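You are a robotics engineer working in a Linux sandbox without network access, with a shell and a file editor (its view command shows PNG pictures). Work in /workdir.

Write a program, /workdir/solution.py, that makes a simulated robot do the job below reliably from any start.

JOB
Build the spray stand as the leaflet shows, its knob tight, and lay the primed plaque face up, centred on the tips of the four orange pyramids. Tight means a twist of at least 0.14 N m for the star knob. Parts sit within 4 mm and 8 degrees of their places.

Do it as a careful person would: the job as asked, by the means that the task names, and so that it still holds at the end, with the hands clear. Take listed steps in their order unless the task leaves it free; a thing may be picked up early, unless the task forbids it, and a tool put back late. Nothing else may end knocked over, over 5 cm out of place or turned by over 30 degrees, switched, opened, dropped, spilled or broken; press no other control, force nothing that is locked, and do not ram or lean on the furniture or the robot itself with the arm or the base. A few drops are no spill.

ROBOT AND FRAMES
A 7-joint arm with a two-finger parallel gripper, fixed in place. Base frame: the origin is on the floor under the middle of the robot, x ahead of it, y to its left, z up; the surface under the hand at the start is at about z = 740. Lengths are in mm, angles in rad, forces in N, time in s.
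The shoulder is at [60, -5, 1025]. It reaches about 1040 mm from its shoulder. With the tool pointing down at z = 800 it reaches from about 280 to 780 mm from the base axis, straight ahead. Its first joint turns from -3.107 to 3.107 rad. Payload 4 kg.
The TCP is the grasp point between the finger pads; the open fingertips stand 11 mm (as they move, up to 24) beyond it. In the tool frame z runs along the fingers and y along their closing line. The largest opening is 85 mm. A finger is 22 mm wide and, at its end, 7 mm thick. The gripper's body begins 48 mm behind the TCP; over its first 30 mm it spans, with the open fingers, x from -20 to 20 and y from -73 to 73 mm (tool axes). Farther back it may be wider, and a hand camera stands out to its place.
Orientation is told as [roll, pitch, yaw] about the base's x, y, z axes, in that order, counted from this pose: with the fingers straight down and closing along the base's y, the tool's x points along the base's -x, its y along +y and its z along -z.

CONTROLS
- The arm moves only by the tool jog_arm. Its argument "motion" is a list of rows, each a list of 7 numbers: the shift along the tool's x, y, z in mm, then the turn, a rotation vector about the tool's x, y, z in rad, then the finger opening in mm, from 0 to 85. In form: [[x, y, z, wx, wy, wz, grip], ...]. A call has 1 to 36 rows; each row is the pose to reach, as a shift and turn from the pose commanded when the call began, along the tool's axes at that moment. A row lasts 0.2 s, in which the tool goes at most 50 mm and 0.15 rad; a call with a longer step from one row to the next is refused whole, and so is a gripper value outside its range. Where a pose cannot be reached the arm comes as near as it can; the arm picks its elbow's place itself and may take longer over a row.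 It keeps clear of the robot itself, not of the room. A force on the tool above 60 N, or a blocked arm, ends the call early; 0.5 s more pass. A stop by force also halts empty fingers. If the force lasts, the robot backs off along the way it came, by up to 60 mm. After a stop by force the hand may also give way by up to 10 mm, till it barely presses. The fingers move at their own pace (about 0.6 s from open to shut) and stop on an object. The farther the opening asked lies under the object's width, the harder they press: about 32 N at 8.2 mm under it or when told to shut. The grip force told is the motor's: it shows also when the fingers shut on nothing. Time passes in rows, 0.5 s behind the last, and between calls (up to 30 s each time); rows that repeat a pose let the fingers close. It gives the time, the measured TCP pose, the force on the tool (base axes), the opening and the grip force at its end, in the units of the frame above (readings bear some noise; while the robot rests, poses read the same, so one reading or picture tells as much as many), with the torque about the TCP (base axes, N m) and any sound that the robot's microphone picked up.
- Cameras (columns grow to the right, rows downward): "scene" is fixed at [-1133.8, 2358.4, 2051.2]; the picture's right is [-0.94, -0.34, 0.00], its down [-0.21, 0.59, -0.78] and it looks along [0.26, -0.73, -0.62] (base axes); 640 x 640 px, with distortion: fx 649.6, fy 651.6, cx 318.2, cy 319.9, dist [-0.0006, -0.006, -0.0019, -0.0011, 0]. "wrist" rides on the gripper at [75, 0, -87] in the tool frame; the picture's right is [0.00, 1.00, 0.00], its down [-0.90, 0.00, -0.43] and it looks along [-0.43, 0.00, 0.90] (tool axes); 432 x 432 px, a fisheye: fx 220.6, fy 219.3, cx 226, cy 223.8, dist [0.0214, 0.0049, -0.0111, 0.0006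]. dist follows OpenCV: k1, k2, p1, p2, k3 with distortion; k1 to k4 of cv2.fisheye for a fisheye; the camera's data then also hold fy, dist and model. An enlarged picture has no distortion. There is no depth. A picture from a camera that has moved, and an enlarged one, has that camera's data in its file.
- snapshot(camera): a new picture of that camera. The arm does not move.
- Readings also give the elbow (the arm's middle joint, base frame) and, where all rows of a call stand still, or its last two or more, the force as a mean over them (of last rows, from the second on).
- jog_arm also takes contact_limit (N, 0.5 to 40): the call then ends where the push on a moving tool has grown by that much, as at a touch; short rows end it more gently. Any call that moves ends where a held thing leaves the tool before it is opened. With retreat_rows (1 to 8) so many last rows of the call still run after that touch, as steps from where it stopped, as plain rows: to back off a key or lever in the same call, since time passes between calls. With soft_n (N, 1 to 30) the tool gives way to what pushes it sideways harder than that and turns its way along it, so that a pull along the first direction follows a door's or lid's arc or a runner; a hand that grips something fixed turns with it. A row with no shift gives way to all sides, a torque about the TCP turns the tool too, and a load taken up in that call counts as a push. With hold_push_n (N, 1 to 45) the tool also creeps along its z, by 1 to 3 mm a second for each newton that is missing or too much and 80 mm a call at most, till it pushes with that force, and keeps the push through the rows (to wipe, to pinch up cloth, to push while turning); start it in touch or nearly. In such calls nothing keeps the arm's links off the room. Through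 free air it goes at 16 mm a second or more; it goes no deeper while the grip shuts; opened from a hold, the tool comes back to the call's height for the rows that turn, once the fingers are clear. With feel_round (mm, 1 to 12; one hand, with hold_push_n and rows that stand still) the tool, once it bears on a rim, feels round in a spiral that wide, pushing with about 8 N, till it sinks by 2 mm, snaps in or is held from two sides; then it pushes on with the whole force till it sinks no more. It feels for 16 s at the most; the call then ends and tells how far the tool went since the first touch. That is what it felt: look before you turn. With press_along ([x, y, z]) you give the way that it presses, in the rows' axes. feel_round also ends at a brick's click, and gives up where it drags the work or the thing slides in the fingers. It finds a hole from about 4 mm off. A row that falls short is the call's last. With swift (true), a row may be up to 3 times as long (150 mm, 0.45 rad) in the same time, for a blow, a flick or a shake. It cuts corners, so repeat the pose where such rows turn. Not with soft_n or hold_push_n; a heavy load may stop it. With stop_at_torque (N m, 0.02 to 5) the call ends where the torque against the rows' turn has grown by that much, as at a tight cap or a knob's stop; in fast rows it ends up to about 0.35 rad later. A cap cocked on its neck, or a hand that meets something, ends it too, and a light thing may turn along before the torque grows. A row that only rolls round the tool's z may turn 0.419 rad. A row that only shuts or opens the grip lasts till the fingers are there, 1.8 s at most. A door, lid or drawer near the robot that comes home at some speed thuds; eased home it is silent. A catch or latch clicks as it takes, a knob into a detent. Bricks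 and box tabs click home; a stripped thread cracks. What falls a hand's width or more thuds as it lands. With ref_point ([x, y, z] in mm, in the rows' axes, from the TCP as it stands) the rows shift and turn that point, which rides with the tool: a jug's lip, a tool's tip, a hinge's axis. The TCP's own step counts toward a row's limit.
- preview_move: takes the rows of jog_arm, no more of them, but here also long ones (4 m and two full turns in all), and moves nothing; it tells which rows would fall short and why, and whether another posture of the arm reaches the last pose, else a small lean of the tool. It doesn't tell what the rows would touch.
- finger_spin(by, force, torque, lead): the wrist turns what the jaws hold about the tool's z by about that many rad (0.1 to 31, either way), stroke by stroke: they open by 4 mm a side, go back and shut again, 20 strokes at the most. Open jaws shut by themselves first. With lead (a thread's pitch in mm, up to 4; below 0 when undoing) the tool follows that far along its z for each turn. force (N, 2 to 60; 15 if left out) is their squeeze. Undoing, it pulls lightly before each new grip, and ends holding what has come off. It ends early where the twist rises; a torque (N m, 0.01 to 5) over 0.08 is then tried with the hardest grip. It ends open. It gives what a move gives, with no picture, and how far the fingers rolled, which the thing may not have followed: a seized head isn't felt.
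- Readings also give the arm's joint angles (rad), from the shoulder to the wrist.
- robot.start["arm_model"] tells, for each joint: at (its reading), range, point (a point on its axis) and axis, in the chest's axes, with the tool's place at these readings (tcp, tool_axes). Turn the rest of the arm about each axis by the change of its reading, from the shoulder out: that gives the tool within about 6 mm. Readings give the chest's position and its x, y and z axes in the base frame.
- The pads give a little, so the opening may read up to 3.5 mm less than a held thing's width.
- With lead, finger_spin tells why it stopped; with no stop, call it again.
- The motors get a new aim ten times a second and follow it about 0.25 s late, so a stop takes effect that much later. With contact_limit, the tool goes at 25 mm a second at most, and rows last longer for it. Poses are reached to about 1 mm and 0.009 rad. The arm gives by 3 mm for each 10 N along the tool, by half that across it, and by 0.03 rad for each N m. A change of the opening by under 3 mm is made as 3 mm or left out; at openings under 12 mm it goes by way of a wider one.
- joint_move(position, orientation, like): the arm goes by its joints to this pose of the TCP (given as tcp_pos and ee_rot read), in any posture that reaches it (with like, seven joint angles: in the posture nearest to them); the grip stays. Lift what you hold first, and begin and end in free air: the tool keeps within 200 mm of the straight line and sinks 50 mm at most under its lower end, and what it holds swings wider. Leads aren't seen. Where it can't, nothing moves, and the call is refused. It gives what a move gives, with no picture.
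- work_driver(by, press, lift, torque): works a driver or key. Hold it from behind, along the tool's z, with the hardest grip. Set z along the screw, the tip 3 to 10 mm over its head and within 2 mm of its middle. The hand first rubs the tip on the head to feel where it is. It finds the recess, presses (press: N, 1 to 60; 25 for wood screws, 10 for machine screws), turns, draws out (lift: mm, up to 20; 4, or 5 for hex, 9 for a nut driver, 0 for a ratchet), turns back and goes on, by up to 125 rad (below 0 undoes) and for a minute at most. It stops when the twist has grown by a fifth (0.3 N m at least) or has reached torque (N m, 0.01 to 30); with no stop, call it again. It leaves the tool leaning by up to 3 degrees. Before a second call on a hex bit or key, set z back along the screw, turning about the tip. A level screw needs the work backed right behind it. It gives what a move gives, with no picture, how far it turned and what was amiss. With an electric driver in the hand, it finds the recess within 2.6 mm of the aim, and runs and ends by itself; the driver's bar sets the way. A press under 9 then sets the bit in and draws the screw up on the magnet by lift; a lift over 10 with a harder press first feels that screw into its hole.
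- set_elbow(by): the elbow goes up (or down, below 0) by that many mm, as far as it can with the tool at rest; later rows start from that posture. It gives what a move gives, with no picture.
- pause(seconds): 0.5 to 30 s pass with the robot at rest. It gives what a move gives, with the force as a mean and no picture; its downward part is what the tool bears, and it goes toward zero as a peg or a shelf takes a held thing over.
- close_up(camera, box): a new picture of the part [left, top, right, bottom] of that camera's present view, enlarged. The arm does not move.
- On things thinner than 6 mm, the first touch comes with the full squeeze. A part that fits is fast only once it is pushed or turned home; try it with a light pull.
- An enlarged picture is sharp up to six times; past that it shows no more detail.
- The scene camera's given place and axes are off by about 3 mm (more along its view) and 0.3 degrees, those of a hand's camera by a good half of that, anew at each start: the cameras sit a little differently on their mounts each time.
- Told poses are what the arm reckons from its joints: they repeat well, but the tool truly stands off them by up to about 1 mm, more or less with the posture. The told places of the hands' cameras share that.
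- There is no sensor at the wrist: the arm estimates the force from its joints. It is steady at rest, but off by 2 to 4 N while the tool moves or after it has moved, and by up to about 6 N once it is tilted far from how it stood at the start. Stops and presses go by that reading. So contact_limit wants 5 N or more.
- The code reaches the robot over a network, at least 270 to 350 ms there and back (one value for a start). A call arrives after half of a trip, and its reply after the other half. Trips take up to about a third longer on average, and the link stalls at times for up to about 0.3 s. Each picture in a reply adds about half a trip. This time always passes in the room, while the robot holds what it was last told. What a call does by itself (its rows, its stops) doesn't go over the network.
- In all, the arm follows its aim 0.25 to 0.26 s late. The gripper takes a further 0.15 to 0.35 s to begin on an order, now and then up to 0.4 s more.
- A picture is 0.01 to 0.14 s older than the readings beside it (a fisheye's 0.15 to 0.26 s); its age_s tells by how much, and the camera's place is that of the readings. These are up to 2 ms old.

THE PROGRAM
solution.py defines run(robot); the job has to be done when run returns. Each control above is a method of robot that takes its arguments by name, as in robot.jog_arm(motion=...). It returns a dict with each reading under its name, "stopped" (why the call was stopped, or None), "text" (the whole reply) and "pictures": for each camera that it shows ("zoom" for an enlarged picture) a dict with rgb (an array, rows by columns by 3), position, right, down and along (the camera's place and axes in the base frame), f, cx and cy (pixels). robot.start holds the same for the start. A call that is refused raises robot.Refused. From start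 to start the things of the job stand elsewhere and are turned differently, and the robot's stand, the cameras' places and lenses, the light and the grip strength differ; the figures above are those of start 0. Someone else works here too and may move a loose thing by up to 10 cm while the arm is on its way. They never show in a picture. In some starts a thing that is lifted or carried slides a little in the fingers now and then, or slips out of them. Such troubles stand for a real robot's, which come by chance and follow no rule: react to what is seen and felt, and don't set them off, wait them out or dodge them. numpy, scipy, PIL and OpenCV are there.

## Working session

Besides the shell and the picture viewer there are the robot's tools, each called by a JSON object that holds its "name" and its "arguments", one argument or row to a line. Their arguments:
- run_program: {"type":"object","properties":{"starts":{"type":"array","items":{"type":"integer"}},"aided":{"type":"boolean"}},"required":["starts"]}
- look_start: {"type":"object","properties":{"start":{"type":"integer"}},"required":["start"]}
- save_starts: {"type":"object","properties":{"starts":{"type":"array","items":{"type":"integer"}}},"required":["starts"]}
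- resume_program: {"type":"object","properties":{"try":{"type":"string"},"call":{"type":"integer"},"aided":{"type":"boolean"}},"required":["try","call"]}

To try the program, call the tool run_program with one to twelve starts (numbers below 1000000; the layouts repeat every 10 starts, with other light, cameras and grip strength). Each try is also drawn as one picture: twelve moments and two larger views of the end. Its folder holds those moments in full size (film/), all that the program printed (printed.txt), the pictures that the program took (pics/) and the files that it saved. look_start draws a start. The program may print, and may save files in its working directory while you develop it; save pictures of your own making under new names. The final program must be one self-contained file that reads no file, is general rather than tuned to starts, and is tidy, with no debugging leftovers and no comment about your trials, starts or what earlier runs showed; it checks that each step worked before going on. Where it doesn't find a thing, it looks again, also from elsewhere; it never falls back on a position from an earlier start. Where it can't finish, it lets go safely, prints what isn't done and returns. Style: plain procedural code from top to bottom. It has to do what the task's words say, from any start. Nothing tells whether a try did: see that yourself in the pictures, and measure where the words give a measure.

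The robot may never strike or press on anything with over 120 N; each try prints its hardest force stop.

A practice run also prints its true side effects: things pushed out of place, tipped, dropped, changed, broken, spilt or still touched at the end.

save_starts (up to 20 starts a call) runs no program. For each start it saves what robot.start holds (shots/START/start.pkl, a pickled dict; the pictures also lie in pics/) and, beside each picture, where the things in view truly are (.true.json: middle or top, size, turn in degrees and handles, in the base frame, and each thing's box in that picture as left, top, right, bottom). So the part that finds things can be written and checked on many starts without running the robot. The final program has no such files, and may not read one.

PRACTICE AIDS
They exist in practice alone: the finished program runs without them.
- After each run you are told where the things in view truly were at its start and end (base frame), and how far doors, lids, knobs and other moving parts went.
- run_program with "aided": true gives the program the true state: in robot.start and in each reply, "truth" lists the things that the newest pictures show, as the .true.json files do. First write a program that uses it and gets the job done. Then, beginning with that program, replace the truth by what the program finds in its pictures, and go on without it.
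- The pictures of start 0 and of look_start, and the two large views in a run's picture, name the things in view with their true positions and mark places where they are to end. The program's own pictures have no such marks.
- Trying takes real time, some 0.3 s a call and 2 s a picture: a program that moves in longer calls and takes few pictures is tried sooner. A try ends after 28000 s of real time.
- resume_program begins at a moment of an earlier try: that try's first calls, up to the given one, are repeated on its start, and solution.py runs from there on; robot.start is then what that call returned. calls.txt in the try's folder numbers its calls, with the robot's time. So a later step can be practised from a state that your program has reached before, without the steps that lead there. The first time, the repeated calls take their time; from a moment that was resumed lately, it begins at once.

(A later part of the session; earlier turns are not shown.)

```bash
cd /workdir; cat src/a_shapes.py src/b_motion.py src/c_sight.py
```

```text
"""Build the spray stand as its leaflet shows and lay the primed plaque on it.

The parts are found with the hand's camera: by colour from high up, then by
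fitting their edges to two enlarged pictures. Every part is measured again in
the fingers before it is set down, and once more where it ends.
Lengths are in mm, angles in rad, poses are 4 x 4 matrices in the base frame.
"""
import cv2
import numpy as np
from scipy.optimize import linear_sum_assignment
from scipy.spatial import ConvexHull
from scipy.spatial.transform import Rotation

PI = np.pi
DEG = PI / 180
UP = np.array([0.0, 0.0, 1.0])


class Trouble(Exception):
    """A step did not work."""


# ---------------------------------------------------------------- poses

def shift(x, y, z):
    T = np.eye(4)
    T[:3, 3] = x, y, z
    return T


def turn(x, y, z):
    T = np.eye(4)
    T[:3, :3] = Rotation.from_rotvec([x, y, z]).as_matrix()
    return T


def apply(T, points):
    return points @ T[:3, :3].T + T[:3, 3]


def inverse(T):
    back = np.eye(4)
    back[:3, :3] = T[:3, :3].T
    back[:3, 3] = -T[:3, :3].T @ T[:3, 3]
    return back


def rotvec(T):
    return Rotation.from_matrix(T[:3, :3]).as_rotvec()


def length(v):
    return np.linalg.norm(v, axis=-1)


def unit(v):
    return v / (length(v)[..., None] + 1e-12)


def tilt_of(T):
    return np.arccos(np.clip(T[2, 2], -1, 1))


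def yaw_of(T):
    return np.arctan2(T[1, 0] - T[0, 1], T[0, 0] + T[1, 1])


def wrap(angle):
    return (angle + PI) % (2 * PI) - PI


DOWN = turn(PI, 0, 0)


# ---------------------------------------------------------------- shapes
# A shape has convex solids (for what hides what), points on its skin (for
# keeping clear), points on its edges (for fitting it to pictures), the turns
# that leave it alike, and the directions that point up when it rests on a
# level. An edge row holds: place, direction, the normals of both faces, and 1
# if the edge is a rounded one that shows only as an outline.

def circle(radius, count=48, x=0.0, y=0.0):
    a = np.arange(count) * 2 * PI / count
    return np.stack([x + radius * np.cos(a), y + radius * np.sin(a)], 1)


def rectangle(x, y, radius=0.0):
    signs = np.array([[1, 1], [-1, 1], [-1, -1], [1, -1]])
    if not radius:
        return signs * np.array([x, y]) / 2
    a = (np.arange(4)[:, None] + np.linspace(0, 1, 4)) * PI / 2
    arcs = radius * np.stack([np.cos(a), np.sin(a)], 2)
    return (signs[:, None] * (np.array([x, y]) / 2 - radius) + arcs).reshape(-1, 2)


def at_height(outline, z):
    return np.column_stack([outline, np.full(len(outline), z)])


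def prism(outline, low, high):
    return np.vstack([at_height(outline, low), at_height(outline, high)])


def block(x0, x1, y0, y1, z0, z1):
    return prism(np.array([[x0, y0], [x1, y0], [x1, y1], [x0, y1]], float), z0, z1)


def edge(a, b, face1, face2, step, rounded=0):
    a, b = np.asarray(a, float), np.asarray(b, float)
    count = max(1, int(round(length(b - a) / step)))
    along = (np.arange(count)[:, None] + 0.5) / count
    rest = np.hstack([unit(b - a), face1, face2, rounded])
    return np.hstack([a + along * (b - a), np.tile(rest, (count, 1))])


def side_normals(outline):
    d = unit(np.roll(outline, -1, 0) - outline)
    return np.column_stack([d[:, 1], -d[:, 0], np.zeros(len(d))])


def rim(outline, z, up, step, hole=False):
    """The edge round a face that looks up (1) or down (-1), or round a hole in it."""
    points, sides = at_height(outline, z), side_normals(outline)
    return np.vstack([edge(a, b, up * UP, up * UP if hole else side, step)
                      for a, b, side in zip(points, np.roll(points, -1, 0), sides)])


def uprights(outline, low, high, step, rounded=1):
    sides = side_normals(outline)
    return np.vstack([edge([*p, low], [*p, high], n1, n2, step, rounded)
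                      for p, n1, n2 in zip(outline, np.roll(sides, 1, 0), sides)])


def moved_edges(T, edges):
    turned = [edges[:, i:i + 3] @ T[:3, :3].T for i in (3, 6, 9)]
    return np.hstack([apply(T, edges[:, :3]), *turned, edges[:, 12:]])


def skin_of(hull, step):
    rows = []
    for corners, plane in zip(hull.points[hull.simplices], hull.equations):
        sides = length(np.roll(corners, 1, 0) - np.roll(corners, -1, 0))
        a, b, c = np.roll(corners, -np.argmin(sides), 0)
        for s in np.linspace(0, 1, int(sides.max() / step) + 2):
            across = np.linspace(0, 1, int(s * sides.min() / step) + 2)[:, None]
            points = a + s * (b - a + across * (c - b))
            rows.append(np.hstack([points, np.tile(plane[:3], (len(points), 1))]))
    return np.vstack(rows)


def make_shape(solids, edges=(), folds=1, step=3.0, sides=()):
    hulls = [ConvexHull(corners) for corners in solids]
    skin = np.vstack([skin_of(hull, step) for hull in hulls])
    skin = skin[np.unique(np.floor(skin[:, :3] / step), axis=0, return_index=True)[1]]
    corners = np.vstack(solids)
    middle = np.average([s.mean(0) for s in solids], 0, [h.volume for h in hulls])
    return {"solids": [np.unique(h.equations.round(4), axis=0) for h in hulls],
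            "skin": skin[:, :3], "normals": skin[:, 3:], "corners": corners,
            "middle": middle, "radius": length(corners - middle).max(), "large": np.ptp(corners) > 100,
            "edges": np.vstack(edges) if len(edges) else None, "rests": unit(np.array([UP, *sides])),
            "twins": [turn(0, 0, 2 * PI * k / folds) for k in range(folds)]}


BOARD = np.array([840.0, 320.0, 15.0])
PLATE, POST_TOP, STUD_TOP = 10.0, 90.5, 105.0
COLUMN, ARM, BOSS, KNOB, PYRAMID, PLAQUE = 50.0, 20.0, 32.0, 18.0, 47.0, 19.0
DISH_REACH, DISH_FLOOR, WINDOW, PITCH = 80.0, 15.0, 29.3, 1.25
TWIST = 0.25  # N m on the knob; the job asks for at least 0.14


def board_shape():
    outline = rectangle(*BOARD[:2])
    return make_shape([prism(outline, -BOARD[2], 0)], [rim(outline, 0, 1, 12)], 2, 40)


def foot_shape():
    plate = rectangle(128.6, 128.6, 2)
    slant = turn(0, 0, PI / 4)[:2, :2]
    post, top = rectangle(16, 16) @ slant, rectangle(14.4, 14.4) @ slant
    return make_shape(
        [prism(plate, 0, PLATE), prism(post, PLATE, POST_TOP), prism(circle(3.6, 8), POST_TOP, STUD_TOP)],
        [rim(plate, PLATE, 1, 4), rim(top, POST_TOP, 1, 1.2, True), rim(circle(3, 20), STUD_TOP, 1, 1, True),
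         uprights(post, 30, POST_TOP - 3, 4)], 4)


def column_shape():
    outline, hole, half = rectangle(34, 34, 3), rectangle(17.6, 17.6), COLUMN / 2
    edges = [uprights(outline, -half, half, 3)]
    for up in (1, -1):
        edges += [rim(outline, up * half, up, 2.5), rim(hole, up * half, up, 2.5, True)]
    shape = make_shape([prism(outline, -half, half)], edges, 4, sides=[(1, 0, 0)])
    shape["twins"] += [twin @ DOWN for twin in shape["twins"]]
    return shape


def arm_shape(boss):
    outer, neck = 42.5, 17.0
    a = np.linspace(-1, 1, 44) * (PI - np.arcsin(neck / outer))
    end = np.stack([DISH_REACH + outer * np.cos(a), outer * np.sin(a)], 1)
    outline = np.vstack([end, -end])
    top, bottom = rim(outline, ARM, 1, 3), rim(outline, 0, -1, 5)
    edges = [e[np.abs(e[:, 0]) > 19] for e in (top, bottom)]
    solids = []
    for s in (1, -1):
        edges.append(rim(circle(38.25, 48, s * DISH_REACH), ARM, 1, 3, True))
        solids += [prism(circle(outer, 20, s * DISH_REACH), 0, DISH_FLOOR),
                   block(s * 18, s * 42, -neck, neck, 0, ARM)]
    if boss:
        square = rectangle(34, 34, 3)
        solids.append(prism(square, ARM / 2, BOSS))
        edges += [rim(square, BOSS, 1, 2), rim(rectangle(17.6, 17.6), BOSS, 1, 2, True)]
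    else:
        solids.append(block(-18, 18, -neck, neck, 0, ARM / 2))
        edges.append(rim(rectangle(17.8, 17.8), ARM / 2, 1, 2, True))
        edges += [edge([x, -neck, ARM], [x, neck, ARM], UP, UP, 2) for x in (-18, 18)]
    shape = make_shape(solids, edges, 2)
    shape["skin"] = np.vstack([shape["skin"], top[:, :3]])
    shape["normals"] = np.vstack([shape["normals"], top[:, 6:9]])
    return shape


def knob_shape():
    lobes = circle(1) * (16.5 + 1.45 * np.cos(np.arange(48) * PI / 4))[:, None]
    shoulder = rim(lobes, 16.8, 1, 3)[length(lobes) > 17.4]
    shoulder[:, 12] = 1
    return make_shape([prism(circle(16.3, 18), 5, KNOB), prism(circle(11.5, 12), 0, 5)],
                      [rim(circle(16.1, 36), KNOB, 1, 3, True), rim(lobes, 4.8, -1, 3), shoulder,
                       uprights(lobes, 6, 15, 3), rim(circle(11.5, 24), 0, -1, 4),
                       rim(circle(4.2, 12), 0, -1, 3, True)], 6, sides=[(0, 1, 0), (0, 0, -1)])


def pyramid_shape():
    """Three legs with a ring at each foot; one ridge runs along x. The faces are cut out in arches."""
    thirds = [turn(0, 0, 2 * PI * k / 3) for k in range(3)]
    toe = at_height(np.array([[28.37, -4.95], [29.85, -1.66], [29.85, 1.66], [28.37, 4.95]]), 1.0)
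    peak = at_height(np.array([[1.08, -0.51], [1.28, -0.2], [1.28, 0.2], [1.08, 0.51]]), 47.18)
    base, tip = (np.vstack([apply(T, corners) for T in thirds]) for corners in (toe, peak))
    faces = unit(np.cross(np.roll(base, -1, 0) - base, tip - base))
    edges = [edge(b + 0.08 * (t - b), t, n1, n2, 2.2, 1)
             for b, t, n1, n2 in zip(base, tip, np.roll(faces, 1, 0), faces)]
    s = np.linspace(-1, 1, 25)
    arch = np.column_stack([-13.55 - 5.04 * s ** 2 + 1.68 * s ** 4, 21 * s, 15.98 - 12.42 * s ** 2 + 0.45 * s ** 4])
    ring = circle(4.02, 18, 31.59, -5.81)
    leg = [edge(a, b, faces[7], -UP, 4) for a, b in zip(arch, arch[1:])]
    for z, up in ((2, 1), (0, -1)):
        leg += [rim(ring, z, up, 2, True)[(ring[:, 1] < -3.5) | (ring[:, 0] > 34)],
                rim(circle(1.5, 6, 31.59, -5.81), z, up, 2, True),
                edge([33.1, -1.5, z], [33.1, 1.3, z], up * UP, up * UP, 1.4),
                edge([32.8, 1.6, z], [30.4, 1.6, z], up * UP, up * UP, 1.2)]
    edges += [moved_edges(T, np.vstack(leg)) for T in thirds]
    rings = [apply(T, prism(ring[::3], 0, 1.5)) for T in thirds]
    shape = make_shape([np.vstack([base, tip]), *rings], edges, 3, sides=[(0.905, -0.133, -0.404)])
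    cap = make_shape([np.vstack([base + 0.36 * (tip - base), tip]), *rings])
    return dict(shape, solids=cap["solids"], middle=np.array([0, 0, 20.0]))


def plaque_shape():
    outline = rectangle(146, 178)
    quarter = np.array([[39.65, 0], [39.3, 9], [38.5, 17], [36.4, 23], [32.6, 25.2], [26, 26.1], [13, 27.1]])
    half = np.vstack([quarter, [[0, 27.4]], quarter[:0:-1] * [-1, 1]])
    window = np.vstack([half, -half]) + [0, WINDOW]
    solids = [block(-73, 73, -89, 2, 0, PLAQUE), block(-73, 73, 56.6, 89, 0, PLAQUE),
              block(-73, -39.6, 2, 56.6, 0, PLAQUE), block(39.6, 73, 2, 56.6, 0, PLAQUE)]
    shape = make_shape(solids, [rim(outline, PLAQUE, 1, 4), rim(outline, 0, -1, 8),
                                rim(window, PLAQUE, 1, 2.5, True)])
    shape["middle"] = np.array([0, 0, PLAQUE / 2])
    return shape


def joined_shape(things):
    """These things as one shape, in the frame of the first."""
    parts = [(SHAPES[t["kind"]], inverse(things[0]["pose"]) @ t["pose"]) for t in things]
    skin = np.vstack([apply(T, shape["skin"]) for shape, T in parts])
    return {"solids": [planes @ inverse(T) for shape, T in parts for planes in shape["solids"]], "skin": skin,
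            "edges": np.vstack([moved_edges(T, shape["edges"]) for shape, T in parts]),
            "middle": skin.mean(0), "radius": length(skin - skin.mean(0)).max(),
            "large": True, "twins": [np.eye(4), turn(0, 0, PI)], "rests": [UP]}


def strips_shape():
    """The room that the two strips under the plaque take up, in the plaque's frame."""
    return make_shape([block(-48, 48, 62, 86, -20, -3), block(-48, 48, -68, -44, -20, -3)], step=10)


def leaflet_shape():
    """The room that the leaflet and its rest take up behind the board."""
    return make_shape([np.vstack([block(-250, 250, 0, 260, 0, 15), block(-250, 250, 160, 260, 15, 275)])], step=60)


def open_hand_outline():
    """Edges of the pads and the palm of the wide open hand, as its own camera sees them."""
    lines = np.array([[11.28, 47.57, 6.87, 11.22, 42.28, 6.83], [6.75, 42.44, 10.26, -5.58, 42.42, 10.19],
                      [-11.22, 42.88, 3.84, -11.29, 42.86, -24.57], [11.49, 48.71, 4.96, 11.39, 48.8, -0.95],
                      [-10.63, 45.55, -26.76, -10.62, 42.46, -26.74], [8.54, 15.14, -47.81, 8.54, 7.64, -47.81],
                      [8.15, 6.71, -47.96, 4.86, 0.07, -47.9]]).reshape(-1, 2, 3)
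    front = np.array([1.0, 0.0, 0.0])
    edges = [edge(a, b, front, front, length(b - a) / 10) for a, b in np.vstack([lines, lines * [1, -1, 1]])]
    return {"edges": np.vstack(edges), "solids": [], "middle": np.zeros(3), "radius": 1, "twins": [np.eye(4)]}


SHAPES = {"board": board_shape(), "leaflet": leaflet_shape(), "strips": strips_shape(), "foot": foot_shape(),
          "column": column_shape(), "blue arm": arm_shape(False), "white arm": arm_shape(True),
          "knob": knob_shape(), "pyramid": pyramid_shape(), "plaque": plaque_shape()}
# Where the leaflet puts the parts of the stand, in the foot's frame and in their order.
PLACES = {"column": shift(0, 0, PLATE + COLUMN / 2) @ turn(0, 0, PI / 4),
          "blue arm": shift(0, 0, PLATE + COLUMN) @ turn(0, 0, PI / 4),
          "white arm": shift(0, 0, PLATE + COLUMN) @ turn(0, 0, 3 * PI / 4),
          "knob": shift(0, 0, PLATE + COLUMN + BOSS)}
HANDS = {}


def fingertip(gap):
    """How far the fingertips stand beyond the TCP at this opening."""
    return 11 + np.sqrt(57.15 ** 2 - (gap / 2 - 5.2) ** 2) - np.sqrt(57.15 ** 2 - 37.3 ** 2)


def hand_shape(gap):
    """The gripper and the wrist with all that stands out from them, in the tool frame."""
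    gap = int(round(gap))
    if gap not in HANDS:
        y, z = gap / 2, fingertip(gap)
        side = [block(-11, 11, y, y + 7, z - 38, z), block(-8, 8, y + 6, y + 14, z - 42, z - 4),
                np.vstack([block(-18, 18, y + 1, y + 13, z - 52, z - 39), block(-20, 20, 6, 20, -84, -76)]),
                np.vstack([block(-14, 14, y + 6, y + 31, z - 52, z - 37),
                           block(-14, 14, 20, 0.55 * y + 50, z - 100, z - 88)])]
        body = [block(-18, 18, -30, 30, -92, -60), block(-12, 12, -20, 20, -60, -48),
                prism(circle(40, 12), -160, -88), block(-60, -25, -18, 18, -114, -73)]
        shape = make_shape(side + [s * [1, -1, 1] for s in side] + body, step=5.0)
        rear = make_shape([block(45, 100, -14, 14, -116, -76), block(30, 72, -47, 47, -152, -122),
                           prism(circle(50, 12), -340, -160)], step=12.0)
        shape["skin"] = np.vstack([shape["skin"], side[0], side[0] * [1, -1, 1], rear["skin"], rear["corners"]])
        HANDS[gap] = shape
    return HANDS[gap]


# ---------------------------------------------------------------- room
# NOW holds the robot, its last reply, the pose and opening last commanded, the
# things as last seen, those of them that make up the stand so far, and the thing
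# in the hand with its pose in the tool frame.

NOW = {}
CELL, REACH = 2.0, 1200.0
CEILING = BOARD[2] + PLATE + COLUMN  # the underside of the mounted cross arms, over the table


def all_of(kind):
    return [t for t in NOW["things"] if t["kind"] == kind]


def others(*things):
    return [t for t in NOW["things"] if not any(t is x for x in (*things, NOW["held"]))]


def place_of(kind):
    return NOW["stand"][0]["pose"] @ PLACES[kind]


def stand_to_be():
    return [{"kind": kind, "pose": place_of(kind)} for kind in PLACES]


def placed(thing, what):
    """A thing's middle, corners or skin in the base frame."""
    return apply(thing["pose"], SHAPES[thing["kind"]][what])


def gap_between(a, b):
    """Roughly how far apart two things are, seen from above."""
    radii = SHAPES[a["kind"]]["radius"] + SHAPES[b["kind"]]["radius"]
    return length((placed(a, "middle") - placed(b, "middle"))[:2]) - radii


def aloft(thing):
    return placed(thing, "corners")[:, 2].min() > NOW["table"] + CEILING - 12


def cells_of(points):
    index = np.clip(np.rint((points[..., :2] + REACH) / CELL), 0, 2 * REACH / CELL).astype(int)
    return index[..., 0], index[..., 1]


def height_map(things):
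    """How high the table, the fixtures and these things stand, cell by cell."""
    heights = np.full((int(2 * REACH / CELL) + 1,) * 2, NOW["table"], np.float32)
    for thing in NOW["fixtures"] + things:
        skin = placed(thing, "skin")
        np.maximum.at(heights, cells_of(skin), skin[:, 2])
        i, j = cells_of(placed(thing, "corners"))
        patch = np.s_[i.min():i.max() + 1, j.min():j.max() + 1]
        grid = np.moveaxis(np.mgrid[patch], 0, -1) * CELL - REACH
        for planes in SHAPES[thing["kind"]]["solids"]:
            planes = planes @ inverse(thing["pose"])
            rise = np.where(np.abs(planes[:, 2]) < 1e-4, 1e-4, planes[:, 2])
            z = -(grid @ planes[:, :2].T + planes[:, 3]) / rise
            top, bottom = z[..., rise > 0].min(-1), z[..., rise < 0].max(-1)
            heights[patch] = np.maximum(heights[patch], np.where(top >= bottom, top, 0))
    return heights


def widened(heights, margin):
    size = 2 * int(round(margin / CELL)) + 1
    return cv2.dilate(heights, cv2.getStructuringElement(cv2.MORPH_ELLIPSE, (size, size)))


def headroom(heights, T, points):
    """How far the lowest of these points, placed by T, stays above what is under it."""
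    points = apply(T, points)
    return (points[:, 2] - heights[cells_of(points)]).min()


def carried_points():
    points = hand_shape(NOW["reply"]["finger_gap"])["skin"]
    if NOW["held"]:
        return np.vstack([points, apply(NOW["hold"], SHAPES[NOW["held"]["kind"]]["skin"][::3])])
    return np.vstack([points, hand_shape(NOW["gap"])["skin"]])


# ---------------------------------------------------------------- moving

SHOULDER = np.array([60.0, 0.0, 1025.0])
UPPER_ARM, FOREARM, HAND = 420.8, 314.3, 309.4
UPRIGHT = np.diag([-1.0, 1.0, -1.0])


def joints_for(T):
    """The joint angles for a pose, with the elbow straight up."""
    wrist = T[:3, 3] - HAND * T[:3, 2] - SHOULDER
    q1 = np.arctan2(wrist[1], wrist[0])
    q4 = np.arccos(np.clip((wrist @ wrist - UPPER_ARM ** 2 - FOREARM ** 2) / (2 * UPPER_ARM * FOREARM), -1, 1))
    q2 = np.arctan2(length(wrist[:2]), wrist[2]) - np.arctan2(FOREARM * np.sin(q4), UPPER_ARM + FOREARM * np.cos(q4))
    M = (turn(0, 0, q1) @ turn(0, q2 + q4, 0)).T @ T
    return np.array([q1, q2, 0, q4, -np.arctan2(M[1, 2], M[0, 2]), np.arccos(np.clip(M[2, 2], -1, 1)),
                     wrap(PI - np.arctan2(M[2, 1], -M[2, 0]))])


def strain(T):
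    """0 for an easy posture, growing toward the joints' ends; infinite beyond them."""
    _, _, _, q4, q5, q6, q7 = joints_for(T)
    spare = np.array([q4 - 0.42, 2.45 - q4, 1.9 - abs(q5), q6 - 0.3, 1.95 - q6, (2.65 - abs(q7)) / 2])
    return np.inf if spare.min() < 0 else (np.maximum(0, 1 - spare / 0.4) ** 2).sum()


def azimuth(point):
    return np.arctan2(point[1] - SHOULDER[1], point[0] - SHOULDER[0])


def to_polar(T):
    """Azimuth, radius and height of the TCP, then the tool's lean and heading against the radius."""
    a = azimuth(T[:3, 3])
    local = turn(0, 0, -a) @ T @ DOWN
    heading = yaw_of(local)
    return np.array([a, length((T[:3, 3] - SHOULDER)[:2]), T[2, 3],
                     *rotvec(local @ turn(0, 0, -heading))[:2], heading])


def from_polar(a, radius, z, lean_x, lean_y, heading):
    return (shift(*SHOULDER[:2], z) @ turn(0, 0, a) @ shift(radius, 0, 0)
            @ turn(lean_x, lean_y, 0) @ turn(0, 0, heading) @ DOWN)


def raised(T, by):
    return shift(0, 0, by) @ T


def tool_pose():
    T = shift(*NOW["reply"]["tcp_pos"])
    T[:3, :3] = Rotation.from_euler("xyz", NOW["reply"]["ee_rot"]).as_matrix() @ UPRIGHT
    return T


def apart(A, B):
    return length(A[:3, 3] - B[:3, 3]), length(rotvec(inverse(A) @ B))


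def near(A, B, distance, angle):
    return (np.array(apart(A, B)) < (distance, angle)).all()


def line(A, B, step=40.0):
    distance, angle = apart(A, B)
    count = int(max(distance / step, angle / 0.11)) + 1
    way, swing = B[:3, 3] - A[:3, 3], rotvec(inverse(A) @ B)
    return [shift(*way * s) @ A @ turn(*swing * s) for s in np.arange(1, count + 1) / count]


def check_still_held():
    thing = NOW["held"]
    if thing:
        thing["pose"] = tool_pose() @ NOW["hold"]
        if "left the tool" in str(NOW["reply"]["stopped"]) or NOW["reply"]["finger_gap"] < 0.6 * NOW["width"]:
            raise Trouble(f"the {thing['kind']} slipped in the fingers")


def jog(poses, gap=None, **options):
    """Run through the poses. Returns why the arm stopped early, or None."""
    if gap is not None:
        NOW["gap"] = gap
    for first in range(0, len(poses), 20):
        part = poses[first:first + 20]
        steps = [inverse(NOW["aim"]) @ T for T in part]
        rows = [[float(v) for v in (*S[:3, 3], *rotvec(S), NOW["gap"])] for S in steps]
        NOW["reply"] = NOW["robot"].jog_arm(motion=rows, **options)
        stopped, pushing = NOW["reply"]["stopped"], "hold_push_n" in options
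        if not stopped and not pushing and not near(tool_pose(), part[-1], 8, 0.05):
            stopped = "it fell short"
        NOW["aim"] = tool_pose() if stopped or pushing else part[-1]
        check_still_held()
        if stopped:
            return stopped
    return None


def slide(T, step=40.0, **options):
    return jog(line(NOW["aim"], T, step), **options)


def set_gap(gap):
    jog([NOW["aim"]] * 2, gap)


def swing_to(T):
    """Go by the joints, which also brings the arm into its plain posture."""
    angles = Rotation.from_matrix(T[:3, :3] @ UPRIGHT).as_euler("xyz")
    NOW["reply"] = NOW["robot"].joint_move(position=T[:3, 3].tolist(), orientation=angles.tolist(),
                                           like=joints_for(T).tolist())
    NOW["aim"] = tool_pose()


def travel(T, gap=None):
    """Go to T on an arc round the robot, over all that is in the way. A load is carried no higher than it must be."""
    if gap is not None:
        NOW["gap"] = gap
    begin, end = to_polar(NOW["aim"]), to_polar(T)
    distance, _ = apart(NOW["aim"], T)
    count = int(distance / 12 + length((end - begin)[[0, 3, 4, 5]]) / 0.06) + 2
    way = np.linspace(begin, end, count)
    heights, points = widened(height_map(others()), 12), carried_points()
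    if distance > 150 and not NOW["held"]:
        heights = np.maximum(heights, NOW["table"] + 65)
    needed = np.array([w[2] + 14 - headroom(heights, from_polar(*w), points) for w in way])
    if NOW["held"]:
        needed += 0.12 * SHAPES[NOW["held"]["kind"]]["radius"]
        between = np.abs(np.subtract.outer(range(count), range(count)))
        way[:, 2] = np.maximum(min(begin[2], end[2]), (needed - 14 * np.maximum(0, between - 1)).max(1))
    else:
        way[:, 2] = np.maximum(way[:, 2], needed.max())
    for w in way:
        while joints_for(from_polar(*w))[3] < 0.36 and w[1] > 400:
            w[1] -= 3
    across, step = [from_polar(*w) for w in way], 25.0 if NOW["held"] else 40.0
    poses = line(NOW["aim"], across[0], step) + [across[0]]
    for here, ahead in zip(across, across[1:]):
        if not near(poses[-1], ahead, step, 0.11):
            poses += line(poses[-1], here, step)
    poses += line(poses[-1], across[-1], step) + [across[-1]] + line(across[-1], T, step)
    stopped = jog(poses)
    if stopped:
        raise Trouble(f"the arm stopped on its way: {stopped}")


# ---------------------------------------------------------------- pictures

def camera_pose(picture):
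    T = np.eye(4)
    T[:3] = np.column_stack([picture[k] for k in ("right", "down", "along", "position")])
    return T


def project(view, points):
    p = apply(inverse(view["pose"]), points)
    if "dist" not in view:
        return p[..., :2] / np.maximum(p[..., 2:], 1) * view["f"] + (view["cx"], view["cy"])
    angle = np.arctan2(length(p[..., :2]), p[..., 2])[..., None]
    bent = angle * np.polyval([*view["dist"][::-1], 1], np.minimum(angle, 1.3) ** 2)
    return unit(p[..., :2]) * bent * (view["f"], view["fy"]) + (view["cx"], view["cy"])


def hand_and_load(T):
    """The hand at T and what it holds, as (shape, pose) pairs."""
    bodies = [(hand_shape(NOW["reply"]["finger_gap"]), T)]
    if NOW["held"]:
        bodies.append((SHAPES[NOW["held"]["kind"]], T @ NOW["hold"]))
    return bodies


def bodies_of(things):
    return [(SHAPES[t["kind"]], t["pose"]) for t in things]


def view_from(reply, name):
    view = dict(reply["pictures"][name], tool=tool_pose(), hand=hand_and_load(tool_pose()))
    view["pose"] = camera_pose(view)
    view["pose"][:3, 3] = apply(view["tool"], NOW["mount"][:3, 3])
    return view


def wide_look():
    return view_from(NOW["robot"].snapshot(camera="wrist"), "wrist")


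def lens_at(T):
    return dict(NOW["lens"], pose=T @ NOW["mount"])


def in_view(lens, points):
    size = lens["rgb"].shape[0]
    off = project(lens, points) - size / 2
    return (np.abs(off).max(1) < 0.48 * size) & (length(off) < 0.52 * size)


def close_look(points, margin):
    """An enlarged picture of these points with a margin (mm) round them."""
    lens = lens_at(tool_pose())
    pixels, size = project(lens, points), lens["rgb"].shape[0]
    extra = margin * lens["f"] / length(points.mean(0) - lens["pose"][:3, 3])
    half = np.clip(np.ptp(pixels, axis=0).max() / 2 + extra, size / 12, size / 3.2)
    middle = np.clip((pixels.min(0) + pixels.max(0)) / 2, half, size - half)
    box = [int(v) for v in (*(middle - half), *(middle + half))]
    return view_from(NOW["robot"].close_up(camera="wrist", box=box), "zoom")


def looks_at(points, margin):
    """Enlarged pictures of those of the points that are in view, as many as it takes to show them sharp."""
    lens = lens_at(tool_pose())
    points = points[in_view(lens, points)]
    if len(points) < 8:
        return []
    pixels = project(lens, points)
    along = pixels[:, np.ptp(pixels, axis=0).argmax()]
    if np.ptp(along) < 160:
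        return [close_look(points, margin)]
    first = along < (along.min() + along.max()) / 2
    return looks_at(points[first], margin) + looks_at(points[~first], margin)


def hidden(points, eye, bodies, grow=0.0):
    """Which points a body, grown by so much, hides from the eye."""
    found = np.zeros(len(points), bool)
    for shape, T in bodies:
        p, e = apply(inverse(T), points), apply(inverse(T), eye)
        nearest = e + (p - e) * np.clip((p - e) @ (shape["middle"] - e) / length(p - e) ** 2, 0, 1)[:, None]
        if not (length(nearest - shape["middle"]) < shape["radius"] + grow).any():
            continue
        for planes in shape["solids"]:
            start = p @ planes[:, :3].T + planes[:, 3] - grow
            rate = (e - p) @ planes[:, :3].T
            cross = -start / np.where(np.abs(rate) < 1e-9, 1e-9, rate)
            enter = np.where(rate < -1e-9, cross, 0).max(1)
            leave = np.where(rate < -1e-9, 1, cross).min(1)
            found |= leave > enter
    return found


def share_seen(T, points, things):
    """The share of the points that the camera would see with the tool at T."""
    lens = lens_at(T)
    eye = lens["pose"][:3, 3]
    return np.mean(in_view(lens, points) & ~hidden(points, eye, hand_and_load(T), 3)
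                   & ~hidden(points, eye, bodies_of(things), -2))


def two_looks(points, things, variant):
    """Pictures of the points from two places side by side; a variant looks from elsewhere."""
    middle, size = points.mean(0), np.ptp(points, axis=0).max()
    heights, body = widened(height_map(others()), 12), carried_points()
    heading_now, options = to_polar(NOW["aim"])[5], []
    wanted = heading_now + (variant and np.copysign(PI / 2, -heading_now))
    leans = [(0, 0), (0, -0.25), (0, -0.5), (0, 0.3), (0, -0.8)]
    for lean in leans + [(side * x, y) for side in (1, -1) for x, y in ((0.45, 0), (0.8, 0), (0.55, -0.55))]:
        for heading in np.arange(-3, 4) * PI / 4 + 0.4 * variant % (PI / 4):
            frame = shift(*middle) @ turn(0, 0, azimuth(middle)) @ turn(*lean, 0) @ turn(0, 0, heading) @ DOWN
            for distance in 165 + 0.35 * size + np.array([0, 45, 100]):
                pair = [frame @ shift(0, side * 0.27 * distance, -distance) @ shift(*-NOW["mount"][:3, 3])
                        for side in (-1, 1)]
                cost = max(map(strain, pair)) + 2 * np.hypot(*lean) + distance / 120 + 0.2 * abs(heading - wanted)
                options.append((cost, pair))
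    best = (np.inf, None)
    for cost, pair in sorted(options, key=lambda o: o[0]):
        if cost < best[0] and min(headroom(heights, T, body) for T in pair) > 10:
            cost += 6 * sum(1 - share_seen(T, points, things) for T in pair)
            best = min(best, (cost, pair), key=lambda o: o[0])
    views = []
    for T in sorted(best[1] or [], key=lambda T: apart(T, NOW["aim"])[0]):
        travel(T)
        views += looks_at(points, 24)
    return views
```

```bash
cd /workdir; cat src/d_fit.py src/e_survey.py
```

```text
# ---------------------------------------------------------------- fitting edges

FREE = np.array([30, 30, 30, 1, 1, 1])
NO_TILT = np.array([30, 30, 30, 2e-4, 2e-4, 1])
SURE = 0.72  # the share of a shape's edges that is found when the fit is surely right
BIN, TURNS = 5, 8


def blur(image, sigma):
    return cv2.GaussianBlur(image.astype(np.float32), (0, 0), sigma)


def sample(image, pixels):
    return cv2.remap(image, pixels.astype(np.float32), None, cv2.INTER_LINEAR, borderMode=cv2.BORDER_REPLICATE)


def slopes(view):
    """The gradients of the picture's lightness and two hues, along its columns and rows, in units of their grain."""
    if "slopes" not in view:
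        image = np.sqrt(view["rgb"] + 4.0) @ unit(np.array([[1, 1, 1], [1, 0, -1], [1, -2, 1]])).T
        image = blur(image, 0.7 if "dist" in view else 1.2)
        gx, gy = cv2.Sobel(image, -1, 1, 0) / 8, cv2.Sobel(image, -1, 0, 1) / 8
        grain = 0.012 + 1.3 * np.median(np.hypot(gx, gy), (0, 1))
        view["slopes"] = gx / grain, gy / grain
    return view["slopes"]


def contrast(gx, gy, nx, ny):
    return np.maximum(0, length(gx * nx + gy * ny) - 0.7 * length(gx * ny - gy * nx))


def seen_edges(view, shape, T, blockers=None):
    """The edge points that show: place, pixel, the edge's normal in the picture, and weight."""
    edges, eye = moved_edges(T, shape["edges"]), view["pose"][:3, 3]
    toward = unit(eye - edges[:, :3])
    a, b = (edges[:, 6:9] * toward).sum(1), (edges[:, 9:12] * toward).sum(1)
    keep = np.where(edges[:, 12] > 0, a * b < 0, np.maximum(a, b) > 0.1)
    pixels = project(view, edges[:, :3])
    keep &= (pixels > 3).all(1) & (pixels < np.array(view["rgb"].shape[1::-1]) - 4).all(1)
    if blockers is not None:
        points = edges[keep, :3]
        keep[keep] = ~hidden(points, eye, [(shape, T)], -0.7) & ~hidden(points, eye, blockers, 0.3)
    points, along, pixels = edges[keep, :3], edges[keep, 3:6], pixels[keep]
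    tangent = unit(project(view, points + 0.1 * along) - pixels)
    return points, pixels, tangent[:, ::-1] * [1, -1], length(np.cross(along, toward[keep]))


def match_edges(view, shape, T, blockers, reach):
    """For each edge point that shows: how motion shifts it, how far off (mm) the picture's edge is, and how clear."""
    points, pixels, normals, weights = seen_edges(view, shape, T, blockers)
    if not len(points):
        return np.zeros((0, 6)), np.zeros(0), np.zeros(0), np.zeros(0)
    rates = np.stack([((project(view, points + d) - pixels) * normals).sum(1) for d in np.eye(3) * 0.1], 1) * 10
    scale = length(rates)
    span = max(2.0, reach * np.median(scale))
    steps = np.arange(-int(span) - 6, int(span) + 7)
    across = pixels[:, None] + steps[:, None] * normals[:, None]
    profile = contrast(*(sample(g, across) for g in slopes(view)), normals[:, None, :1], normals[:, None, 1:])
    left, middle, right = profile[:, 4:-6], profile[:, 5:-5], profile[:, 6:-4]
    clear = np.maximum(0, middle - np.minimum(profile[:, :-10], profile[:, 10:]) - 0.6)
    clear = clear / (clear + 1.5) * ((middle >= left) & (middle > right))
    off = steps[5:-5] + (right - left) / np.maximum(2 * (2 * middle - left - right), 1e-6)
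    rows, best = np.arange(len(points)), (clear * np.exp(-(steps[5:-5] / span) ** 2)).argmax(1)
    clear = clear[rows, best]
    rates /= scale[:, None]
    levers = np.hstack([rates, np.cross(points - apply(T, shape["middle"]), rates)])
    return levers, np.where(clear > 0, off[rows, best] / scale, 0), clear, weights


def fit(shape, T, views, things=(), loose=FREE, axes=np.eye(4), reaches=(4, 3, 2, 1.5, 1, 0.7, 0.7), prior=None):
    """Shift and turn the shape till its edges lie on those in the pictures.

    It may leave the prior pose by about `loose`, along and about `axes`. Returns the
    pose, the share of its edges that were found, and the evidence that they give.
    """
    prior = T if prior is None else prior
    stiffness = np.kron(np.eye(2), axes[:3, :3].T) / loose[:, None]
    for reach in (*reaches, None):
        found = [match_edges(v, shape, T, v["hand"] + bodies_of(things), reach or 1.0) for v in views]
        levers, off, clear, weights = (np.concatenate(column) for column in zip(*found))
        if reach is None:
            break
        middle = apply(T, shape["middle"])
        drift = np.hstack([middle - apply(prior, shape["middle"]), rotvec(T @ inverse(prior))])
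        step = np.zeros(6)
        for _ in range(3):
            w = weights * clear ** 2 / (1 + ((off - levers @ step) / (0.35 * reach)) ** 2)
            step = np.linalg.solve((levers.T * w) @ levers + stiffness.T @ stiffness,
                                   levers.T @ (w * off) - stiffness.T @ stiffness @ drift)
        T = shift(*middle + step[:3]) @ turn(*step[3:]) @ shift(*-middle) @ T
    hits = np.minimum(1, 2 * clear) * np.exp(-(off / (0.55 + shape["radius"] / 300)) ** 2)
    return T, weights @ hits / (weights.sum() + 10), weights @ (hits - 0.35)


def evidence(result):
    return result[2]


def edge_maps(view):
    """Coarse maps of the picture's edges, one for each of several directions."""
    if "maps" not in view:
        maps = []
        for a in np.arange(TURNS) * PI / TURNS:
            edge_map = contrast(*slopes(view), np.float32(np.cos(a)), np.float32(np.sin(a)))
            edge_map = np.maximum(0, edge_map - cv2.GaussianBlur(edge_map, (0, 0), 4) - 0.5)
            edge_map = cv2.dilate(edge_map / (edge_map + 1.5), np.ones((BIN, BIN)))
            maps.append(cv2.GaussianBlur(edge_map, (0, 0), 0.7 * BIN)[::BIN, ::BIN])
        view["maps"] = np.array(maps)
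    return view["maps"]


def search(shape, poses, shifts, views):
    """For each pose the best of the shifts; (score, pose) pairs, best first."""
    middle, tables = apply(poses[0], shape["middle"]), []
    for view in views:
        cells = np.rint((project(view, middle + shifts) - project(view, middle)) / BIN).astype(int)
        wide = min(np.abs(cells).max(), 40)
        padded = np.pad(edge_maps(view) - 0.15, ((0, 0), (wide, wide + 1), (wide, wide + 1)))
        windows = np.lib.stride_tricks.sliding_window_view(padded, (2 * wide + 1,) * 2, (1, 2))
        tables.append((view, windows, np.clip(cells + wide, 0, 2 * wide)))
    results = []
    for T in poses:
        scores = 0
        for view, windows, cells in tables:
            _, pixels, normals, weights = (column[::2] for column in seen_edges(view, shape, T))
            u, v = np.rint(pixels / BIN).astype(int).T
            k = np.rint(np.arctan2(normals[:, 1], normals[:, 0]) * TURNS / PI).astype(int) % TURNS
            scores = scores + np.tensordot(weights.astype(np.float32), windows[k, v, u], 1)[cells[:, 1], cells[:, 0]]
        results.append((scores.max(), shift(*shifts[scores.argmax()]) @ T))
    return sorted(results, key=lambda r: -r[0])


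def alike(shape, A, B, distance, angle):
    """Whether two poses of a shape are this near to each other, its symmetry aside."""
    return (length(apply(A, shape["middle"]) - apply(B, shape["middle"])) < distance
            and min(apart(A @ twin, B)[1] for twin in shape["twins"]) < angle)


def twin_like(shape, T, model):
    """Of the poses that look like T, the most upright one that is turned most like the model."""
    return min((T @ twin for twin in shape["twins"]), key=lambda U: 10 * tilt_of(U) + apart(U, model)[1])


def best_fit(shape, poses, shifts, views, things, count=5, **options):
    """Search, then fit the best few poses that differ from each other."""
    seeds = []
    for _, T in search(shape, poses, shifts, views)[:40 * count]:
        if len(seeds) < count and not any(alike(shape, T, S, 3.5, 10 / shape["radius"]) for S in seeds):
            seeds.append(T)
    return max((fit(shape, T, views, things, **options) for T in seeds), key=evidence)


def lattice(*axes):
    return np.stack(np.meshgrid(*axes), -1).reshape(-1, len(axes))


def with_up(shape, up, yaw, middle):
    """The pose of a shape with this direction of its own pointing up."""
    axis = unit(np.cross(up, UP) + [1e-6, 0, 0])
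    tipped = turn(*axis * np.arccos(np.clip(up[2], -1, 1)))
    return shift(*middle) @ turn(0, 0, yaw) @ tipped @ shift(*-shape["middle"])


def directions(count):
    """Unit vectors spread evenly over all directions."""
    k = np.arange(count) + 0.5
    z, around = 1 - 2 * k / count, k * PI * (3 - np.sqrt(5))
    return np.column_stack([np.sqrt(1 - z ** 2) * np.cos(around), np.sqrt(1 - z ** 2) * np.sin(around), z])


def locate(shape, guess, views, things):
    """The pose of a shape near the guess, resting on a level or not, and the share of its edges found there."""
    middle, across = apply(guess, shape["middle"]), np.arange(-24, 25, 1.5)
    if shape["large"]:
        yaws = yaw_of(guess) + np.add.outer([0, 180], np.arange(-9, 10, 3)).ravel() * DEG
        ups, heights, between = directions(900)[:230], np.arange(-9, 10, 3), 1.5 * DEG
    else:
        yaws, ups, heights, between = np.arange(0, 360, 15) * DEG, directions(260), np.arange(-24, 31, 3), 7 * DEG
    resting = [best_fit(shape, [with_up(shape, up, yaw + d, middle) for yaw in yaws for d in (0, between)],
                        lattice(across, across, heights), views, things, 6, loose=NO_TILT) for up in shape["rests"]]
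    level = max(resting, key=evidence)
    best = max((fit(shape, T, views, things, reaches=(3, 2, 1.5, 1, 0.7)) for T in (level[0], guess)), key=evidence)
    if max(best[1], level[1]) < SURE:
        ups = [up for up in ups if np.argmax([apply(twin, up) @ [0.5, 0.2, 0.8] for twin in shape["twins"]]) == 0]
        poses = [with_up(shape, up, yaw, middle) for up in ups for yaw in yaws]
        tipped = best_fit(shape, poses, lattice(across, across, np.arange(-24, 37, 3)), views, things, 12)
        best = max(best, tipped, key=evidence)
    T, share, _ = level if evidence(level) > evidence(best) - 0.06 * abs(evidence(best)) else best
    return twin_like(shape, T, guess), share


# ---------------------------------------------------------------- spotting by colour

MAP_CELL = 4.0
MAP = np.moveaxis(np.mgrid[-250:251, -250:251], 0, -1) * MAP_CELL
BAR = np.vstack([circle(41, 24, DISH_REACH)[np.r_[14:24, 0:11]], circle(41, 24, -DISH_REACH)[2:23]])
# For each kind: its outline from above, the height of that over the table, and the turns to try.
OUTLINES = {"board": (rectangle(*BOARD[:2]), 15, range(0, 180, 2)), "foot": (rectangle(130, 130), 25, range(0, 90, 5)),
            "blue arm": (BAR, 35, range(0, 180, 5)), "white arm": (BAR, 35, range(0, 180, 5)),
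            "plaque": (rectangle(146, 178), 54, range(0, 180, 5)), "column": (circle(21), 45, [0]),
            "knob": (circle(17), 22, [0]), "pyramid": (circle(17), 38, [0])}
# How high over the table a kind's origin is when it stands on the board.
ORIGINS = {"board": 15, "foot": 15, "blue arm": 15, "white arm": 15, "plaque": 35,
           "column": 33, "knob": 8, "pyramid": 13}
GREY = {"foot", "plaque", "white arm", "knob"}


def ramp(value, low, high):
    return np.clip((value - low) / (high - low), 0, 1)


def colour_maps(view):
    """How well each pixel suits each kind, by its colour against the wood round it."""
    if "colours" not in view:
        size = view["rgb"].shape[0]
        hand = np.zeros((size, size), np.uint8)
        for shape, T in view["hand"]:
            points = apply(T, shape["skin"])
            for u, v in project(view, points[length(points - view["pose"][:3, 3]) > 45]).astype(int):
                cv2.circle(hand, (u, v), 9, 1, -1)
        free = (hand == 0) & (length(np.moveaxis(np.mgrid[:size, :size], 0, -1) - size / 2) < 0.52 * size)
        tone = np.log(blur(view["rgb"], 0.8) + 4) @ [[1 / 3, 1, 1], [1 / 3, 0, -2], [1 / 3, -1, 1]]
        lit = free & (tone[..., 0] > 4.0)
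        wood = lit & (np.abs(tone[..., 1] - np.percentile(tone[lit, 1], 75) + 0.02) < 0.19)
        near, far = (blur(np.dstack([tone, wood]) * wood[..., None], sigma) for sigma in (12, 45))
        ground = near + 0.05 * far + 1e-9
        light, warm, red = np.moveaxis(tone - ground[..., :3] / ground[..., 3:], -1, 0)
        grey = ramp(-warm, 0.12, 0.24) * ramp(warm, -0.7, -0.55)
        view["colours"] = {
            "free": free, "wood": wood, "board": wood * np.clip(2 * warm - 3 * light, -0.5, 0.5),
            "foot": grey * ramp(-light, -0.35, -0.1), "plaque": grey * ramp(light, -0.45, -0.2),
            "white arm": grey * ramp(light, -0.35, -0.1), "blue arm": ramp(-warm, 0.5, 0.75),
            "knob": np.maximum(grey * ramp(-light, -0.2, 0.05), ramp(-light, 0.45, 0.8)),
            "pyramid": ramp(warm + 2 * red, 0.3, 0.7),
            "column": ramp(warm - 1.5 * red, 0.05, 0.2) * ramp(-red, -0.05, 0.02)}
    return view["colours"]


def from_above(views, kind, height):
    """One colour map of all views, laid out on the level at that height over the table."""
    total, weight = np.zeros((2, *MAP.shape[:2]), np.float32)
    for view in views:
        eye, maps = view["pose"][:3, 3], colour_maps(view)
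        pixels = project(view, np.dstack([MAP, np.full(total.shape, NOW["table"] + height)])).astype(np.float32)
        value, free = (cv2.remap(maps[k].astype(np.float32), pixels, None, cv2.INTER_LINEAR) for k in (kind, "free"))
        trust = free / (1 + (length(MAP - eye[:2]) / (eye[2] - NOW["table"])) ** 2) ** 5
        total, weight = total + trust * value, weight + trust
    return total / (weight + 2e-4)


def spot(kind, views, count):
    """The likeliest poses of a kind, with their scores: its colour inside its outline, none round it."""
    outline, height, yaws = OUTLINES[kind]
    suits, size = from_above(views, kind, height), int(length(outline).max() / MAP_CELL) + 8
    scores, band = [], cv2.getStructuringElement(cv2.MORPH_ELLIPSE, (9, 9))
    for yaw in yaws:
        corners = (outline @ turn(0, 0, yaw * DEG)[:2, :2].T / MAP_CELL + size)[:, ::-1]
        inside = cv2.fillPoly(np.zeros((2 * size + 1,) * 2, np.float32), [np.rint(corners).astype(np.int32)], 1)
        ring = cv2.dilate(inside, band) - inside
        inside -= cv2.erode(inside, band) * (size > 20)
        scores.append(cv2.filter2D(suits, -1, inside / inside.sum() - ring / ring.sum()))
    best, found = np.max(scores, 0) * (length(MAP - SHOULDER[:2]) < 900), []
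    if kind != "board":
        x, y = np.moveaxis(apply(inverse(NOW["board"]), np.dstack([MAP, best]))[..., :2], -1, 0)
        best *= (np.abs(x) < 650) & (y > -400) & (y < 190 + np.maximum(0, np.abs(x) - 260))
        similar = [t for t in others() if t["known"] and (t["kind"] == kind or {kind, t["kind"]} <= GREY)]
        best *= (widened(height_map(similar), 6) <= widened(height_map([]), 6))[cells_of(MAP)]
    for _ in range(count):
        i, j = np.unravel_index(best.argmax(), best.shape)
        yaw = yaws[np.argmax([score[i, j] for score in scores])] * DEG
        found.append((best[i, j], shift(*MAP[i, j], NOW["table"] + ORIGINS[kind]) @ turn(0, 0, yaw)))
        best[length(MAP - MAP[i, j]) < 40] = 0
    return found


# ---------------------------------------------------------------- finding

def calibrate_camera():
    """Work out where the camera truly sits on the hand, from its picture of the open fingers."""
    for _ in range(3):
        view = dict(close_look(apply(tool_pose(), np.array([[0, -45, 0], [0, 45, 0]])), 12), hand=[])
        steps = np.arange(-9, 9.1, 1.5)
        poses = [view["tool"] @ shift(*s) for s in lattice(steps[1:-1], steps[2:-2], steps)]
        T, share, _ = best_fit(open_hand_outline(), poses, np.zeros((1, 3)), [view], [], 3,
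                               loose=np.array([9, 9, 9, 1e-4, 1e-4, 1e-4]), reaches=(1.5, 1, 1, 0.7, 0.5))
        if share > 0.6:
            NOW["mount"][:3, 3] -= (inverse(view["tool"]) @ T)[:3, 3]
            return
        travel(from_polar(*to_polar(NOW["aim"]) + [0.15, 0, 0, 0, 0, 0.5]))
    print("The camera's place on the hand could not be checked.")


def look_down_on(point, variant=0):
    """A wide picture from high over a point; a variant looks from elsewhere."""
    side = (0, 1, -1)[variant % 3]
    radius = np.clip(length((point - SHOULDER)[:2]) - 130 - 50 * abs(side), 380, 540)
    travel(from_polar(azimuth(point) + 0.15 * side, radius, NOW["table"] + 330 - 50 * abs(side), 0, -0.2, -0.8 * side))
    return wide_look()


def survey(variant=0):
    places = apply(NOW["board"], np.array([[-300, 0, 0], [0, 0, 0], [330, 0, 0]]))
    nearest_first = 1 if length(places[0] - NOW["aim"][:3, 3]) < length(places[2] - NOW["aim"][:3, 3]) else -1
    return [look_down_on(place, variant) for place in places[::nearest_first]]


def find_board():
    """Look round from the start pose till the board shows. Returns pictures that cover it."""
    ahead, views = azimuth(NOW["aim"][:3, 3]), []
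    for sweep in (0, 0.55, -0.55, -1.1, 1.1):
        views.append(look_down_on(from_polar(ahead + sweep, 600, 0, 0, 0, 0)[:3, 3]))
        score, NOW["board"] = spot("board", views, 1)[0]
        if score > 0.2:
            views += survey()
            T = spot("board", views, 1)[0][1]
            T, share, _ = fit(SHAPES["board"], T, views, loose=NO_TILT, reaches=(10, 8, 5, 3, 2, 1.5))
            if share > 0.35:
                NOW["board"] = T if T[:2, 1] @ T[:2, 3] > 0 else T @ turn(0, 0, PI)
                NOW["table"] = T[2, 3] - BOARD[2]
                NOW["fixtures"] = [{"kind": "board", "pose": NOW["board"]},
                                   {"kind": "leaflet", "pose": NOW["board"] @ shift(0, 190, -BOARD[2])}]
                NOW["bare"] = from_above(views, "wood", 0) > 0.5
                return views
    raise Trouble("the board was not found")


def measure(thing, guess, variant=0):
    """Look closely for a thing at a guessed pose; the foot counts with all that is on it. True if it is there."""
    kind, group = thing["kind"], NOW["stand"] if thing is NOW["stand"][0] else [thing]
    shape = joined_shape(group) if len(group) > 1 else SHAPES[kind]
    around = [t for t in others(*group) if t["known"]]
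    guess = twin_like(SHAPES[kind], guess, thing["pose"])
    views = two_looks(apply(guess, shape["skin"][::7]), around, variant)
    T, share = locate(shape, guess, views, around) if views else (guess, 0)
    mistaken = any(alike(shape, T, t["pose"], 15, PI) for t in around if t["kind"] == kind)
    if mistaken or share < SURE - (0.15 if shape["large"] else 0.07):
        return False
    change = T @ inverse(thing["pose"])
    for member in group:
        member["pose"] = change @ member["pose"]
    thing["known"] = alike(shape, T, guess, 14, 4) or measure(thing, T, variant)
    return thing["known"]


def by_colour(thing, views, variant=0):
    guesses = [guess for score, guess in spot(thing["kind"], views, 3) if score > 0.15]
    return any(measure(thing, guess, variant) for guess in guesses)


def resting_poses(thing, T):
    """T, lowered onto what lies under it; over the stand also onto the floor below and to the thing's own place."""
    skin = apply(T, SHAPES[thing["kind"]]["skin"])
    large = [t for t in others(thing) if SHAPES[t["kind"]]["large"]]
    top, floor = (height_map(things)[cells_of(skin)] for things in (large, [t for t in large if not aloft(t)]))
    levels = np.percentile(top, 60), np.percentile(floor, 60), np.percentile(top, 85)
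    poses = [raised(T, level - skin[:, 2].min()) for level in levels]
    if thing["kind"] in PLACES and length((place_of(thing["kind"]) - T)[:2, 3]) < 20:
        poses.insert(0, raised(T, place_of(thing["kind"])[2, 3] + 12 - T[2, 3]))
    return [U for k, U in enumerate(poses) if all(abs(U[2, 3] - V[2, 3]) > 15 for V in poses[:k])]


def look_for(thing):
    """Look for a thing where it was and below that, then by its colour. True if it is found."""
    last = thing["pose"]
    guesses = [last] + [T for T in resting_poses(thing, last) if abs(T[2, 3] - last[2, 3]) > 15]
    return any(measure(thing, T) for T in guesses) or by_colour(thing, survey())


def find(thing):
    """Make sure of a thing's pose. If it isn't seen at once, comb the places round it and look from elsewhere."""
    last = thing["pose"]
    if thing["known"] or look_for(thing):
        return
    for x, y in sorted(lattice(*[np.arange(-126, 127, 42)] * 2), key=length)[:37]:
        if any(measure(thing, T, 1) for T in resting_poses(thing, shift(x, y, 0) @ last)):
            return
    if not any(by_colour(thing, survey(variant), variant) for variant in (1, 2)):
        raise Trouble(f"the {thing['kind']} was not found")


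def find_parts():
    NOW["things"] = []
    views = find_board()
    for kind in ("foot", "plaque", "blue arm", "white arm", "column", "knob", *["pyramid"] * 4):
        NOW["things"].append({"kind": kind, "pose": spot(kind, views, 1)[0][1], "known": True})
    NOW["stand"] = all_of("foot")
    for thing in sorted(NOW["things"], key=lambda t: azimuth(t["pose"][:3, 3])):
        if not measure(thing, thing["pose"]):
            thing["known"] = False
            by_colour(thing, views, 1)
    ground = height_map([])
    gaps = [headroom(ground, t["pose"], SHAPES[t["kind"]]["corners"]) for t in NOW["things"] if t["known"]]
    rise = np.median([gap for gap in gaps if abs(gap) < 4] or [0])
    NOW["table"] += rise
    for fixture in NOW["fixtures"]:
        fixture["pose"] = raised(fixture["pose"], rise)
    for thing in NOW["things"]:
        find(thing)
    foot, plaque = NOW["things"][:2]
    foot["pose"] = twin_like(SHAPES["foot"], foot["pose"], NOW["board"])
    NOW["fixtures"].append({"kind": "strips", "pose": plaque["pose"]})
```

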